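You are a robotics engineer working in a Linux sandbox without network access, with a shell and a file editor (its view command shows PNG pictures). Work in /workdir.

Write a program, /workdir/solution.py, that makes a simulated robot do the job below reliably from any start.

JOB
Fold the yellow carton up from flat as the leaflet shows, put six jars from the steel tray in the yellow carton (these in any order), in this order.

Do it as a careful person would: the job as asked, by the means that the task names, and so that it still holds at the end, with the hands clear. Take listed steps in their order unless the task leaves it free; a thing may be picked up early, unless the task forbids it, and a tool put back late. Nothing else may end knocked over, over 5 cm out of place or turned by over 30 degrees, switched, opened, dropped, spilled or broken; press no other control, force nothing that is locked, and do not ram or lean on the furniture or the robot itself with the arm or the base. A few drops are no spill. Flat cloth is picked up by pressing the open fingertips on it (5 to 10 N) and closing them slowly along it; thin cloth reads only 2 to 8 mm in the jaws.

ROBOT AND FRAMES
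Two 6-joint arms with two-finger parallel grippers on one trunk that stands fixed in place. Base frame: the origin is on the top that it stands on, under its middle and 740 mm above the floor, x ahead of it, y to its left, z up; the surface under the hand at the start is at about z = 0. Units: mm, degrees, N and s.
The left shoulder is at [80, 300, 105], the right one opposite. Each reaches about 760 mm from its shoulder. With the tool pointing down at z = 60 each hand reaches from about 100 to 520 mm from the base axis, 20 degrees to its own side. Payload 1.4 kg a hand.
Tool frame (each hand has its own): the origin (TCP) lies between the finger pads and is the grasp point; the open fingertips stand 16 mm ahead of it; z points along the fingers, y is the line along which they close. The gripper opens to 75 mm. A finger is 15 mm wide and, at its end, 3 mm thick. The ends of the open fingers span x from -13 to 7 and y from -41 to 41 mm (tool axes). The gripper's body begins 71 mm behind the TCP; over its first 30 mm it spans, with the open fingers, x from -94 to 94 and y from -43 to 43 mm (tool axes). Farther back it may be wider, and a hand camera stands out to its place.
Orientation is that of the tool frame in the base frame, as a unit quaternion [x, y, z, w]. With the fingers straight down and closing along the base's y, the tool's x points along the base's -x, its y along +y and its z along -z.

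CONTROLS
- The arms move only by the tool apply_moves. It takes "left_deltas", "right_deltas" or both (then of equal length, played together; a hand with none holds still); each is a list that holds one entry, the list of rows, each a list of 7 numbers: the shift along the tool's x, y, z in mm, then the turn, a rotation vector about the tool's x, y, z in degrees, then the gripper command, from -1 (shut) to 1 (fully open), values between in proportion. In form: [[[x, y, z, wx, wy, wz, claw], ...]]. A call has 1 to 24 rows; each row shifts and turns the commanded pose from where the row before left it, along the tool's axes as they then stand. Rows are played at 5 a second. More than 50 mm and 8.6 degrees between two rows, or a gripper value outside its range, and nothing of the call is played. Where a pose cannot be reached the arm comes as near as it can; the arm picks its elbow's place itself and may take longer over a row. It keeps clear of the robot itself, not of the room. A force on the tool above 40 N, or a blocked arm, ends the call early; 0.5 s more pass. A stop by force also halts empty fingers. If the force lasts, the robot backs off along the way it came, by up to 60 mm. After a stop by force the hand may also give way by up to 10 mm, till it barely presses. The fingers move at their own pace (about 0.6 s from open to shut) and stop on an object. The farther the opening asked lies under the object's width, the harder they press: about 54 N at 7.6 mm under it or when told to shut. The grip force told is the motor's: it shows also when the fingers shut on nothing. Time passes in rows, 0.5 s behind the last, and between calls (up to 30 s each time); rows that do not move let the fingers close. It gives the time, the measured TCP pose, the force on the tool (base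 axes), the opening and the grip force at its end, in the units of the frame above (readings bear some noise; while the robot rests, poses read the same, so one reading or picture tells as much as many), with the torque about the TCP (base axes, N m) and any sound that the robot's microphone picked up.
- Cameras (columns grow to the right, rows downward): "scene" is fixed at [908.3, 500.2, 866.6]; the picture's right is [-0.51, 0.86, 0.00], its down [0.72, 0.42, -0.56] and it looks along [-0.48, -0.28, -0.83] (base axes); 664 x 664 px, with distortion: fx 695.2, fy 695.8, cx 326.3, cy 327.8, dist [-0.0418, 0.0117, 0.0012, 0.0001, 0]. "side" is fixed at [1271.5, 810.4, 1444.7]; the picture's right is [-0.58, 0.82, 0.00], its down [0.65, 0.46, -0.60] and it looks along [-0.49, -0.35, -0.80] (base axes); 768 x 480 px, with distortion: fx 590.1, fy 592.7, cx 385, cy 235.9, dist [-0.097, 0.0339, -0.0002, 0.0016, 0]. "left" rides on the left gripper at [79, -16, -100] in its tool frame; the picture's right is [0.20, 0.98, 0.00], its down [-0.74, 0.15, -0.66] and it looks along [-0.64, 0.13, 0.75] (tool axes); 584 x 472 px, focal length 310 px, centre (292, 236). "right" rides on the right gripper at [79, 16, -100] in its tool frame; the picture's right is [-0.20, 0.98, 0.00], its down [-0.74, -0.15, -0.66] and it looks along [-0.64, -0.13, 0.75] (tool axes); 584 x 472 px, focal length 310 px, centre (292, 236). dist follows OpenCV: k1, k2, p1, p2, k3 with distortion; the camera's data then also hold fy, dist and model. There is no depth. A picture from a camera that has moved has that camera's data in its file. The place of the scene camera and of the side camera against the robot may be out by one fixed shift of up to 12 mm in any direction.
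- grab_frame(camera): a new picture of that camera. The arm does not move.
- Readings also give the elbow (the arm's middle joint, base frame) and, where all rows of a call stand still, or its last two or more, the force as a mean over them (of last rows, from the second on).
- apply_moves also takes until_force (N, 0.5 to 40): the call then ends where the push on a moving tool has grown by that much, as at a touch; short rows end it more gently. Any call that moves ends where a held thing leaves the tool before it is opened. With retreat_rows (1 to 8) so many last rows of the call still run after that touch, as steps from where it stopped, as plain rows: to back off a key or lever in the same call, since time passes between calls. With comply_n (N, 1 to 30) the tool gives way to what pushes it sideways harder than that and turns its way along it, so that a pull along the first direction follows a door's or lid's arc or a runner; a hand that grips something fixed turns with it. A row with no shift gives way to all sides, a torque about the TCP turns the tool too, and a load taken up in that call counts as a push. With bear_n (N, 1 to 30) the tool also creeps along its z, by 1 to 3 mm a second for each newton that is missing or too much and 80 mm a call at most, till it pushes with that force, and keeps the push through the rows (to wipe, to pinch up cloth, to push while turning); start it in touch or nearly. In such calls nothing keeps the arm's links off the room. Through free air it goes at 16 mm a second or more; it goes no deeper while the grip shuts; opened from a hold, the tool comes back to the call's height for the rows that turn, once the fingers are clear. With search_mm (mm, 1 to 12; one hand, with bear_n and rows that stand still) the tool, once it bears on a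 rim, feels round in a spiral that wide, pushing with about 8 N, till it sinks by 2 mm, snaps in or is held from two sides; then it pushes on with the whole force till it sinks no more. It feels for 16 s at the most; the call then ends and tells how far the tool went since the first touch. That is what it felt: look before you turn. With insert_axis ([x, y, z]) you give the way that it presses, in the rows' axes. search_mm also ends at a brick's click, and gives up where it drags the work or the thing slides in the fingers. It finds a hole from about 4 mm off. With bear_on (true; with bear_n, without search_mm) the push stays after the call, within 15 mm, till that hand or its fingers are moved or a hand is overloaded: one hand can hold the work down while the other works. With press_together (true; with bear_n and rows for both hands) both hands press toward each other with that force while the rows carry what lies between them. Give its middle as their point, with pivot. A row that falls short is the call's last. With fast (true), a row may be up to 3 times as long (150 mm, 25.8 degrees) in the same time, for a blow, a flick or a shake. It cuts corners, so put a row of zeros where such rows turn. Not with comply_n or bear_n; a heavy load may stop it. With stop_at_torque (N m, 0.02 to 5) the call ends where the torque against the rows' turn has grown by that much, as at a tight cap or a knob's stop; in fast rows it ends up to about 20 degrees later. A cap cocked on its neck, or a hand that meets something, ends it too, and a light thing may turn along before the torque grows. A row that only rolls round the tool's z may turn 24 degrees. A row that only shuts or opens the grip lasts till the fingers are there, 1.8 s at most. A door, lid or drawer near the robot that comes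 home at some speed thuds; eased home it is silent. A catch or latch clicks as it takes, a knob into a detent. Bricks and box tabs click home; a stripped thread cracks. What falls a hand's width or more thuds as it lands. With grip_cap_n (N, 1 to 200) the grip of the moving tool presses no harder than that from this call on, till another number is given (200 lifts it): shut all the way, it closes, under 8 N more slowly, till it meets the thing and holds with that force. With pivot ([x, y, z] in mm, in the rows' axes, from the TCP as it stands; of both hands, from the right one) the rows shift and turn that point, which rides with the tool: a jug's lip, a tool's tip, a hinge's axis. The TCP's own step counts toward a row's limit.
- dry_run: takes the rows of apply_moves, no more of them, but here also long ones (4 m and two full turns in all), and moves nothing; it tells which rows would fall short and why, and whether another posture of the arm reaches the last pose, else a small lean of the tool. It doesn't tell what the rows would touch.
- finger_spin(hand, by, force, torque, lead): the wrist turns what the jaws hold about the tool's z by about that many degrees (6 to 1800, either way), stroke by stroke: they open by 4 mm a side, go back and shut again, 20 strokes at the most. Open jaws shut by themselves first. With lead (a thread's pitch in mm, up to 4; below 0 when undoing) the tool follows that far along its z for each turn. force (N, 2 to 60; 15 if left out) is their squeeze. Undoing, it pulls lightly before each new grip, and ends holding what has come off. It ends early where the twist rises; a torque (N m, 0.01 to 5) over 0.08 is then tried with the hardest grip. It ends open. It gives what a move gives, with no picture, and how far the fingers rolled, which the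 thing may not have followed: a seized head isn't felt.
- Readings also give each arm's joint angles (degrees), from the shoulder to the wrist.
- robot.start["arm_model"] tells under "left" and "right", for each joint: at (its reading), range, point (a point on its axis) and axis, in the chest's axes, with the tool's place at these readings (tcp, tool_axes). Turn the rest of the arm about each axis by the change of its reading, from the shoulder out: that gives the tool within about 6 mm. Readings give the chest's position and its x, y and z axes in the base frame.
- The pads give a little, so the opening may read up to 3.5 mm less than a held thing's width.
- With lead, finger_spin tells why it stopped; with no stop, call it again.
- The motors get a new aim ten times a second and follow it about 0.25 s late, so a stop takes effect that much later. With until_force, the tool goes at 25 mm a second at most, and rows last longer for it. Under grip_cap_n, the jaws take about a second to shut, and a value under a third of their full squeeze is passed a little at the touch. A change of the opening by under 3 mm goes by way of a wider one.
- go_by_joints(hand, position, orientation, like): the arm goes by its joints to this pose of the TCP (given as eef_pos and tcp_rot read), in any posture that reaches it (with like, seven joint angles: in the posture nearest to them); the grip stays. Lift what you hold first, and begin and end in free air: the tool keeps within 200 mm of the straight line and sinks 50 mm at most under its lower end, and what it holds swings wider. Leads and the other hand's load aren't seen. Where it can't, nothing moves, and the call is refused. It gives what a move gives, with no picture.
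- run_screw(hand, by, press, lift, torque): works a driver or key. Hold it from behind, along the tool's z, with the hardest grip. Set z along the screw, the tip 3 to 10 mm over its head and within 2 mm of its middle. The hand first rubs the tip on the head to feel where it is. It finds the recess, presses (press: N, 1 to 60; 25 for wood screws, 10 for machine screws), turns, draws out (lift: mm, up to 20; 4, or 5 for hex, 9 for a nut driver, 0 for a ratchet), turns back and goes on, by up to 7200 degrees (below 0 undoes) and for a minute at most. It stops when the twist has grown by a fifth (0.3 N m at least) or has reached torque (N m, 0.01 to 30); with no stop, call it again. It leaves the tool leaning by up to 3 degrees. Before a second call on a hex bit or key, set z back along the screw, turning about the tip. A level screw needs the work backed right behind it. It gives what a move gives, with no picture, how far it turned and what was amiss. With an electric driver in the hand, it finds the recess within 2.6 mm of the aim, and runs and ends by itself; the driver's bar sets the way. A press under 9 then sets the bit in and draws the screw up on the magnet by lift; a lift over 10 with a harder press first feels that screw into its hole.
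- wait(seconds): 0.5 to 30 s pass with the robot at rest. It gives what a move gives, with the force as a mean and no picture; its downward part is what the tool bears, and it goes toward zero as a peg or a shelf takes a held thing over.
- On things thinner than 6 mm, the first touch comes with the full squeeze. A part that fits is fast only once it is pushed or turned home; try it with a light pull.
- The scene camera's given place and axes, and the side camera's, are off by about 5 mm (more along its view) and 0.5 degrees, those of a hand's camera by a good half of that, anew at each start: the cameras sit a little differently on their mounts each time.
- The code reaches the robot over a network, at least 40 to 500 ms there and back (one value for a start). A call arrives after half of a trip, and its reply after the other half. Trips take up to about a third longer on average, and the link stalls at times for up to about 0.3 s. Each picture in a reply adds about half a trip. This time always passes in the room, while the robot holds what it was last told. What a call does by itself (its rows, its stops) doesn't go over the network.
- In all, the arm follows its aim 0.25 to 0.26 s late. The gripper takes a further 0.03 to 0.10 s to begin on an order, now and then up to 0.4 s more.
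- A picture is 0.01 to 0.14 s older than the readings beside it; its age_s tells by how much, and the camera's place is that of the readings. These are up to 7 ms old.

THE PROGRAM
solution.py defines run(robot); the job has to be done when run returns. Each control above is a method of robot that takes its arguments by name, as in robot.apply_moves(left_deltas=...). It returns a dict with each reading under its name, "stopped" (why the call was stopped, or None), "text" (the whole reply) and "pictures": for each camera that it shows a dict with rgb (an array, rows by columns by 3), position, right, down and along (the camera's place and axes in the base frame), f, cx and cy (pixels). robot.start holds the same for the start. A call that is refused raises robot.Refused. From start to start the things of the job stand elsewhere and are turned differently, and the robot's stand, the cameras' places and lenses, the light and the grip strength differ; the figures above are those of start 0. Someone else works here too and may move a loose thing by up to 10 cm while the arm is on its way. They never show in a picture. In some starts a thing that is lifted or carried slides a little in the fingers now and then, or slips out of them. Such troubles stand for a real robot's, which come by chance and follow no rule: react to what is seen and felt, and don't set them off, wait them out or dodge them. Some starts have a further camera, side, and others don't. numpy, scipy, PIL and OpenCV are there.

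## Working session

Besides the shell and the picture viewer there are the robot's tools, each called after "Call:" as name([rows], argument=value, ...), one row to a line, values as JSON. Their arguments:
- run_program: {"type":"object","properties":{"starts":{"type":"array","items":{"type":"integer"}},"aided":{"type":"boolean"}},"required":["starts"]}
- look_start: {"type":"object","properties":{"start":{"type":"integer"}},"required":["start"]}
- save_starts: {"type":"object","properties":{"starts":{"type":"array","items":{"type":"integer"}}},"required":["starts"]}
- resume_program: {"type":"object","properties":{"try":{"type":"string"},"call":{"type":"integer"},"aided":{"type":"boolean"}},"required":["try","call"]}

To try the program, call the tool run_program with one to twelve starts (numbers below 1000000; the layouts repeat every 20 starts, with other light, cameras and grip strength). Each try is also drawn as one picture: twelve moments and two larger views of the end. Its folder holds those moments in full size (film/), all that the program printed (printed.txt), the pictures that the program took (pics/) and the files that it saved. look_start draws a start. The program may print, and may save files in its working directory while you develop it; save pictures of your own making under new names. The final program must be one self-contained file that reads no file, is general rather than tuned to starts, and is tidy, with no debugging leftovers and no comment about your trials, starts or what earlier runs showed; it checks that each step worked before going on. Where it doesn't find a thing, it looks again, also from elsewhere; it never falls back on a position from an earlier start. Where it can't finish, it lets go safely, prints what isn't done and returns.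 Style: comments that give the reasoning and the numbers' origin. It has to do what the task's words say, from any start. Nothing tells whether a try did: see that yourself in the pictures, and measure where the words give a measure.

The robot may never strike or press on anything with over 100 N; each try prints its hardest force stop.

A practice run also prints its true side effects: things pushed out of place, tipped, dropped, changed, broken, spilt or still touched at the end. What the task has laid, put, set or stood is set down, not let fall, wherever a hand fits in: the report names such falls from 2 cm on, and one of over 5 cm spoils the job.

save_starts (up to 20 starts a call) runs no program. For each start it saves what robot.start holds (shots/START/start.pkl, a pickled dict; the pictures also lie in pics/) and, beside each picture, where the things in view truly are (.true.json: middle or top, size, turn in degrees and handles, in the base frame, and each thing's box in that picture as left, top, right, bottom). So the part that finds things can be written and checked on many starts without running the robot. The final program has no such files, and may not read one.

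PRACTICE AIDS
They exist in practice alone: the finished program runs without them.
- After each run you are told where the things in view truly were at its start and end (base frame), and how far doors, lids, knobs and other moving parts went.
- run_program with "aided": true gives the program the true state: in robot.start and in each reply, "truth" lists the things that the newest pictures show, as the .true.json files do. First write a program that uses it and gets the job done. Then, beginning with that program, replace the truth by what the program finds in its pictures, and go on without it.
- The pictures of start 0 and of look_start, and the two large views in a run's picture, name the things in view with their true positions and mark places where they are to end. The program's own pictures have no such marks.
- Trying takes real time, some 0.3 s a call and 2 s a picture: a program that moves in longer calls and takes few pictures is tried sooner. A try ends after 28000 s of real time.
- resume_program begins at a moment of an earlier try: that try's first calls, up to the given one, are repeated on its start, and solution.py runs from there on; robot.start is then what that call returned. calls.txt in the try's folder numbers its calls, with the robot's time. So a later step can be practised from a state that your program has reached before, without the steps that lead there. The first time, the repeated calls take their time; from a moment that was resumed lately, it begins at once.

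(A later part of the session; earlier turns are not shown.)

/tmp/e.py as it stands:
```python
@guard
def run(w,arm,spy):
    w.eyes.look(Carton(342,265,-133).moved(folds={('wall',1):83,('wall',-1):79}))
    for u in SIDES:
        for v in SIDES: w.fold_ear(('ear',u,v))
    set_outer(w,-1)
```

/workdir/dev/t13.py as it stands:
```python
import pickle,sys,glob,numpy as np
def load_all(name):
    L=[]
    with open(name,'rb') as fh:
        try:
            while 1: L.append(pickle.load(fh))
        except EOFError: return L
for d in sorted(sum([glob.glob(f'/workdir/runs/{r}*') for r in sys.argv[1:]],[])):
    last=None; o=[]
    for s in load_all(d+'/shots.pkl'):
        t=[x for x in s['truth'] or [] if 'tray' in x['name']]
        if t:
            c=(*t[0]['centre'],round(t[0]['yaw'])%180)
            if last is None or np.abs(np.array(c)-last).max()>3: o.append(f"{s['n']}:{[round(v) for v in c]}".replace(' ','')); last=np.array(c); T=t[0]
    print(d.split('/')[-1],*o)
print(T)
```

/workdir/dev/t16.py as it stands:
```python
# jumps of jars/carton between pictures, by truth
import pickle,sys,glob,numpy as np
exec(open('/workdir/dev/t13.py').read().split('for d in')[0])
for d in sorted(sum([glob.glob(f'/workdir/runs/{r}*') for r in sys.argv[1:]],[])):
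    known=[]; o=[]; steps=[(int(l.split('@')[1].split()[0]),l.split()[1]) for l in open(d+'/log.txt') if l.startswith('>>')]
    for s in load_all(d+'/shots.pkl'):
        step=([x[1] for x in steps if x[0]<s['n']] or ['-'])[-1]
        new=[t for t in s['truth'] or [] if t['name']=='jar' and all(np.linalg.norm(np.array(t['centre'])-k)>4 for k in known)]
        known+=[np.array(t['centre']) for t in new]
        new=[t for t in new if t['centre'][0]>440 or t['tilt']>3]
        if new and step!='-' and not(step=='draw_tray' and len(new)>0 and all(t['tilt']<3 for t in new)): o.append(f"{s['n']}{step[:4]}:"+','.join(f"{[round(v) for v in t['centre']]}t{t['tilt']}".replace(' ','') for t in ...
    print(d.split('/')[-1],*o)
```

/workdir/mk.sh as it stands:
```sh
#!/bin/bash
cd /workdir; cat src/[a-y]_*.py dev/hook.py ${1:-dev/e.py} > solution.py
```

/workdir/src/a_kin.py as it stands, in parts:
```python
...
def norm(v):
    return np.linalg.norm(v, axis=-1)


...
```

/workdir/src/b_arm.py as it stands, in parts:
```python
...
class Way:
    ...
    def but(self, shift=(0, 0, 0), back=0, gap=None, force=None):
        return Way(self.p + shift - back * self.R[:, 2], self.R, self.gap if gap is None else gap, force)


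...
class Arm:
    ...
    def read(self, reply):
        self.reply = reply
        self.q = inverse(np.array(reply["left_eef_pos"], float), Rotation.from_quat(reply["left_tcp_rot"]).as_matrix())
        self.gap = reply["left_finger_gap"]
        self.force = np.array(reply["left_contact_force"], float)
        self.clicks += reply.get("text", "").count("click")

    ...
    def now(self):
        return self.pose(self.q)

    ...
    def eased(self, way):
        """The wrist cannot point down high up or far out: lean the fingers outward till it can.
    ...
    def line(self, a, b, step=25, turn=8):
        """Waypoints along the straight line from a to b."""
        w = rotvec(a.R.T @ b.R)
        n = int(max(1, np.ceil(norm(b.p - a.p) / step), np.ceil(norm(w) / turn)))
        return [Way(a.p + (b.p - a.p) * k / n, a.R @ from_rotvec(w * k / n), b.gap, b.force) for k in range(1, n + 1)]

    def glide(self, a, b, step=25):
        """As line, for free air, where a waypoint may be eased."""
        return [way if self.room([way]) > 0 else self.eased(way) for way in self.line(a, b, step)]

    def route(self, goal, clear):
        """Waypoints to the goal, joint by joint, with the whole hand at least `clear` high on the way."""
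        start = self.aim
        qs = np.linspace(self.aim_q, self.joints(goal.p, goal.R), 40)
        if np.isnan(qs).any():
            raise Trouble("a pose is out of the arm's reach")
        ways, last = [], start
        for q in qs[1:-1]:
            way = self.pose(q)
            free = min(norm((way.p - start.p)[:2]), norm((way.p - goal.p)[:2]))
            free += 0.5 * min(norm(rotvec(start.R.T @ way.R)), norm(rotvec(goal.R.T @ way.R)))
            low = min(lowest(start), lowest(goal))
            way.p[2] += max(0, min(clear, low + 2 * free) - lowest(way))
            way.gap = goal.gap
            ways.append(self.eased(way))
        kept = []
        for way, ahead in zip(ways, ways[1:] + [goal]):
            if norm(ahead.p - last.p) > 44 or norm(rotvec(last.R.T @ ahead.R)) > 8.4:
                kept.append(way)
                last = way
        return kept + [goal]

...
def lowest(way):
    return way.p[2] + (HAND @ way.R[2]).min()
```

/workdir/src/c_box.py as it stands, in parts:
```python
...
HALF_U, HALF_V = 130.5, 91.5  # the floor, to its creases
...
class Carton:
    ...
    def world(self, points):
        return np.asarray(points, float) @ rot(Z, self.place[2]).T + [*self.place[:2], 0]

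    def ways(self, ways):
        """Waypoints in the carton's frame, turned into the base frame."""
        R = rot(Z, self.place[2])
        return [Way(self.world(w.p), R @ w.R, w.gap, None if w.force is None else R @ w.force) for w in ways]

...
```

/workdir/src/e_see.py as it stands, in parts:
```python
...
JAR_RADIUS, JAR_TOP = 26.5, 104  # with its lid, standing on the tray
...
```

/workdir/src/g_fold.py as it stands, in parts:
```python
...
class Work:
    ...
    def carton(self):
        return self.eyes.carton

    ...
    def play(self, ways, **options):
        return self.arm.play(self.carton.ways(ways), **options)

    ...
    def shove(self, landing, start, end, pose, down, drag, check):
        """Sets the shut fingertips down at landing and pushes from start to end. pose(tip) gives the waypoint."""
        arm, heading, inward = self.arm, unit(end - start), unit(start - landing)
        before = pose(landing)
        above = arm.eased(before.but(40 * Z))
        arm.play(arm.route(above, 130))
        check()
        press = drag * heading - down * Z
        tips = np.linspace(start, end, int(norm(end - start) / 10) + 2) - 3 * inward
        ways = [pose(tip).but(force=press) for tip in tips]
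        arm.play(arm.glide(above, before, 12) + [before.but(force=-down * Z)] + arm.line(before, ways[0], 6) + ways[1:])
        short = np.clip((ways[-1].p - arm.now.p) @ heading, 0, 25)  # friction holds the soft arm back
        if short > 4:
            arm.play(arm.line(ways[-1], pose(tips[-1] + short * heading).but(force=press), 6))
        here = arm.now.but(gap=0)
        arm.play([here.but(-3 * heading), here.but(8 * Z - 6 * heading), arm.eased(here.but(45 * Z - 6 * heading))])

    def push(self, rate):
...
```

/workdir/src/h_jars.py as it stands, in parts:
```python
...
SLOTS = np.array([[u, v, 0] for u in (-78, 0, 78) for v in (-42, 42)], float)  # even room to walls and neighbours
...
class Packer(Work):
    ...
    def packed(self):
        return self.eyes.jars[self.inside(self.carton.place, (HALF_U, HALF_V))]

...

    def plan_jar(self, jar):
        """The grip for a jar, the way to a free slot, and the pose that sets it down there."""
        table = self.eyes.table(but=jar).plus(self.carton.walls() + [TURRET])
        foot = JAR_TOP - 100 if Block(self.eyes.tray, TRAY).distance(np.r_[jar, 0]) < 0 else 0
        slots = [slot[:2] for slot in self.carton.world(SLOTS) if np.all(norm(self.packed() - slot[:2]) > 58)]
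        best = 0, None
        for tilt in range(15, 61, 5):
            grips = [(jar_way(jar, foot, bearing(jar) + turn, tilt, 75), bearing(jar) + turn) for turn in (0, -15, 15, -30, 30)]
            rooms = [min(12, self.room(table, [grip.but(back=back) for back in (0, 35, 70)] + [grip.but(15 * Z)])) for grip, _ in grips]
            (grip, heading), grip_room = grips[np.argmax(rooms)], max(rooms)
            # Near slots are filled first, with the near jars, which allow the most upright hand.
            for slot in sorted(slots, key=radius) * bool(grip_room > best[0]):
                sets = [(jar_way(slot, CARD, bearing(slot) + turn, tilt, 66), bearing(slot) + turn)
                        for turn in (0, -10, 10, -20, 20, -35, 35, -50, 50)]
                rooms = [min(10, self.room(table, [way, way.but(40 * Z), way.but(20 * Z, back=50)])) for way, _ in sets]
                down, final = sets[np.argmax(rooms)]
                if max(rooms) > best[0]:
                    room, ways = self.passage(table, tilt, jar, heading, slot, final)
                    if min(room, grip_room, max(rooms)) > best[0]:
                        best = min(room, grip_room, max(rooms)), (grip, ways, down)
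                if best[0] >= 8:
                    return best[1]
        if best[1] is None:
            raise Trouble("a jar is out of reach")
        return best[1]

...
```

View /workdir/v/lying.png

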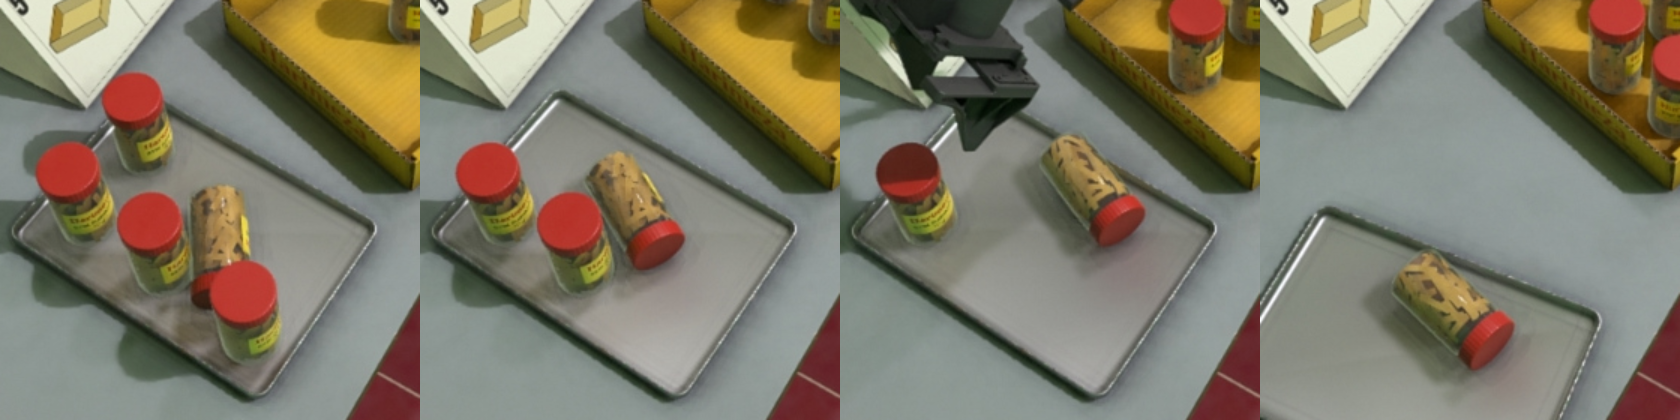

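```bash
cd /workdir && python3 - <<'E'
def sub(f,a,b,n=1):
    s=open(f).read(); assert s.count(a)==n,(f,a,s.count(a))
    open(f,'w').write(s.replace(a,b))
B,G,H='src/b_arm.py','src/g_fold.py','src/h_jars.py'
sub(B,'''        ways, last = [], start
''','''        ways, last, gap = [], start, None
''')
sub(B,'''            way.gap = goal.gap
            ways.append(self.eased(way))
''','''            if lowest(way) > clear - 15 or len(ways) > 20:
                gap = goal.gap  # not before the fingers are out from among things
            ways.append(self.eased(way.but(gap=gap)))
''')
sub(G,'''        above = arm.eased(before.but(40 * Z))
        arm.play(arm.route(above, 130))
''','''        above = arm.eased(before.but((JAR_TOP + 10) * Z))
        arm.play(arm.route(above, 130))
''')
sub(G,'''        arm.play(arm.glide(above, before, 12) + [before.but(force=-down * Z)] + arm.line(before, ways[0], 6) + ways[1:])
        short = np.clip((ways[-1].p - arm.now.p) @ heading, 0, 25)  # friction holds the soft arm back
        if short > 4:
''','''        softly = arm.glide(above, before.but(18 * Z)) + [before.but(z * Z) for z in (9, 4, 1)] + [before.but(force=-down * Z)]
        pushed = arm.play(softly + arm.line(before, ways[0], 6) + ways[1:])
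        short = np.clip((ways[-1].p - arm.now.p) @ heading, 0, 25)  # friction holds the soft arm back
        if pushed and short > 4:
''')
sub(G,'''        here = arm.now.but(gap=0)
        arm.play([here.but(-3 * heading), here.but(8 * Z - 6 * heading), arm.eased(here.but(45 * Z - 6 * heading))])
''','''        here = arm.now.but(-3 * heading, gap=0)
        free = here.but(10 * Z - 2 * heading)
        arm.play([here, free] + arm.glide(free, arm.eased(free.but(JAR_TOP * Z))))
''')
sub(H,'''    def plan_jar(self, jar):''','''    def free_slots(self):
        """The empty places in the carton, the near ones first, each shifted a little away from jars that crowd it."""
        shifts = np.array([[u, v, 0] for u in range(-10, 11, 2) for v in range(-10, 11, 2)])
        slots = []
        for slot in SLOTS:
            spots = self.carton.world(slot + shifts)[:, :2]
            to_walls = ([HALF_U - 9, HALF_V - 2] - abs(slot + shifts)[:, :2]).min(1) - JAR_RADIUS
            to_jars = norm(spots[:, None] - self.packed()).min(1, initial=99) - 2 * JAR_RADIUS
            best = (np.minimum(np.minimum(to_walls + 12, to_jars), 25) - 0.2 * norm(shifts)).argmax()
            slots += [spots[best]] * bool(to_jars[best] > 8)
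        return sorted(slots, key=radius)

    def plan_jar(self, jar):''')
sub(H,'''        slots = [slot[:2] for slot in self.carton.world(SLOTS) if np.all(norm(self.packed() - slot[:2]) > 58)]
        best = 0, None
''','''        slots = self.free_slots()
        best = -4, None  # as a last resort a finger may brush a neighbour
''')
sub(H,"for slot in sorted(slots, key=radius) * bool","for slot in slots * bool")
E
./L 0 237 285 420 | sed 's/| \[[-0-9,]*\]\( z[0-9]*\)\?\( T[0-9]*\)\?\( [weoti][+-]*[0-9]*\)*//' | grep -v "withdraw\| go \|tray" | sed 's/see.*jars/jars/; s/\[(\[.*//' | cut -c1-170 | head -40
```

```text
 237 jars [649,86][1,2] [652,173][1,2] [315,305][1,1] [299,233][1,1] [280,160][1,1] [635,253][-16,82]
>> move_jar [635,253] @237 cpu73
 plan tilt 35 slot [387,208,87] top 160 0.1s
238 533s move_jar [597,267,167] e[0,1,2] f[-9,0,-5] g75.1 
 240 jars [650,87][1,2] [651,172][0,1] [315,304][2,1]
 242 jars [649,86][1,2] [652,173][1,2] [315,305][1,1] [299,233][1,0] [280,160][1,1] [635,253][-16,82]
 TROUBLE move_jar a jar has been moved
 244 jars [649,86][1,2] [652,173][1,2] [315,305][1,1] [299,233][1,1] [280,160][1,1] [635,253][-16,82]
>> move_jar [635,253] @244 cpu75
 plan tilt 35 slot [387,208,87] top 160 0.1s
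245 545s move_jar [598,268,171] e[0,2,6] f[10,1,3] g75.1 
 247 jars [650,87][1,2] [651,171][0,0] [315,304][2,1]
 249 jars [649,86][1,2] [652,173][1,2] [315,305][1,1] [299,233][1,1] [280,160][1,1] [635,253][-16,82]
 TROUBLE move_jar a jar has been moved
 251 jars [649,86][1,2] [652,173][1,2] [315,305][1,1] [299,233][1,1] [280,160][1,1] [635,253][-16,82]
>> move_jar [635,253] @251 cpu77
 plan tilt 35 slot [387,208,87] top 160 0.1s
252 556s move_jar [598,269,169] e[1,2,4] f[7,0,2] g75.1 
 254 jars [650,87][1,2] [651,171][0,0] [315,304][2,1]
 256 jars [649,86][1,2] [652,173][1,2] [315,305][1,1] [299,233][1,1] [280,160][1,1] [635,253][-16,82]
 TROUBLE move_jar a jar has been moved
 258 jars [649,86][1,2] [652,173][1,2] [315,305][1,1] [299,233][1,1] [280,160][1,1] [635,253][-16,82]
>> move_jar [635,253] @258 cpu79
 plan tilt 35 slot [387,208,87] top 160 0.1s
259 568s move_jar [600,268,167] e[2,1,2] f[12,1,4] g75.1 
261 570s move_jar [618,261,124] e[2,1,7] f[-2,0,0] g75.1 
262 572s move_jar [635,254,79] e[3,2,-2] f[1,1,1] g0.0 
 264 jars [650,87][1,2] [653,174][2,3] [315,304][2,1]
 266 jars [649,86][1,2] [652,173][1,2] [315,305][1,1] [299,233][1,1] [280,160][1,1] [635,253][-16,82]
>> move_jar [635,253] @266 cpu80
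 plan tilt 35 slot [387,208,87] top 160 0.1s
267 584s move_jar [597,268,169] e[0,2,3] f[-13,1,-6] g74.9 
 269 jars [650,87][1,2] [651,171][0,0] [315,304][2,1] [635,253][-16,82]
 271 jars [649,86][1,2] [652,173][1,2] [315,305][1,1] [299,233][1,1] [280,160][1,1] [635,253][-16,82]
 TROUBLE move_jar a jar has been moved
 273 jars [649,86][1,2] [652,173][1,2] [315,305][1,1] [299,233][1,1] [280,160][1,1]
>> move_jar [652,173] @273 cpu82
 plan tilt 40 slot [387,208,87] top 160 0.1s
274 595s move_jar [607,185,164] e[-1,3,2] f[-7,1,-4] g74.9 
276 597s move_jar [631,181,120] e[1,3,5] f[-13,2,-4] g74.9 
```

```bash
cd /workdir && ./mk.sh && (NOISE=4 timeout 300 python3 dev/mock.py 15,6 | cut -c1-200 & NOISE=4 timeout 300 python3 dev/mock.py 18,1 | cut -c1-200; wait)
```

```text
18 414s cpu76 wPwCeeCeelClCkCkCT 20 25 30 40 40 45R ok
1 437s cpu76 wPwCeeCeelClCkCkCCT 15 15 25 25 45 45RR ok
15 409s cpu85 wPwCeeCeelClCkCkCT 20 25 30 35 40 50R ok
6 423s cpu80 wPwCeeCeelClCkCkCT 25 25 30 40 40 50RR ok
```

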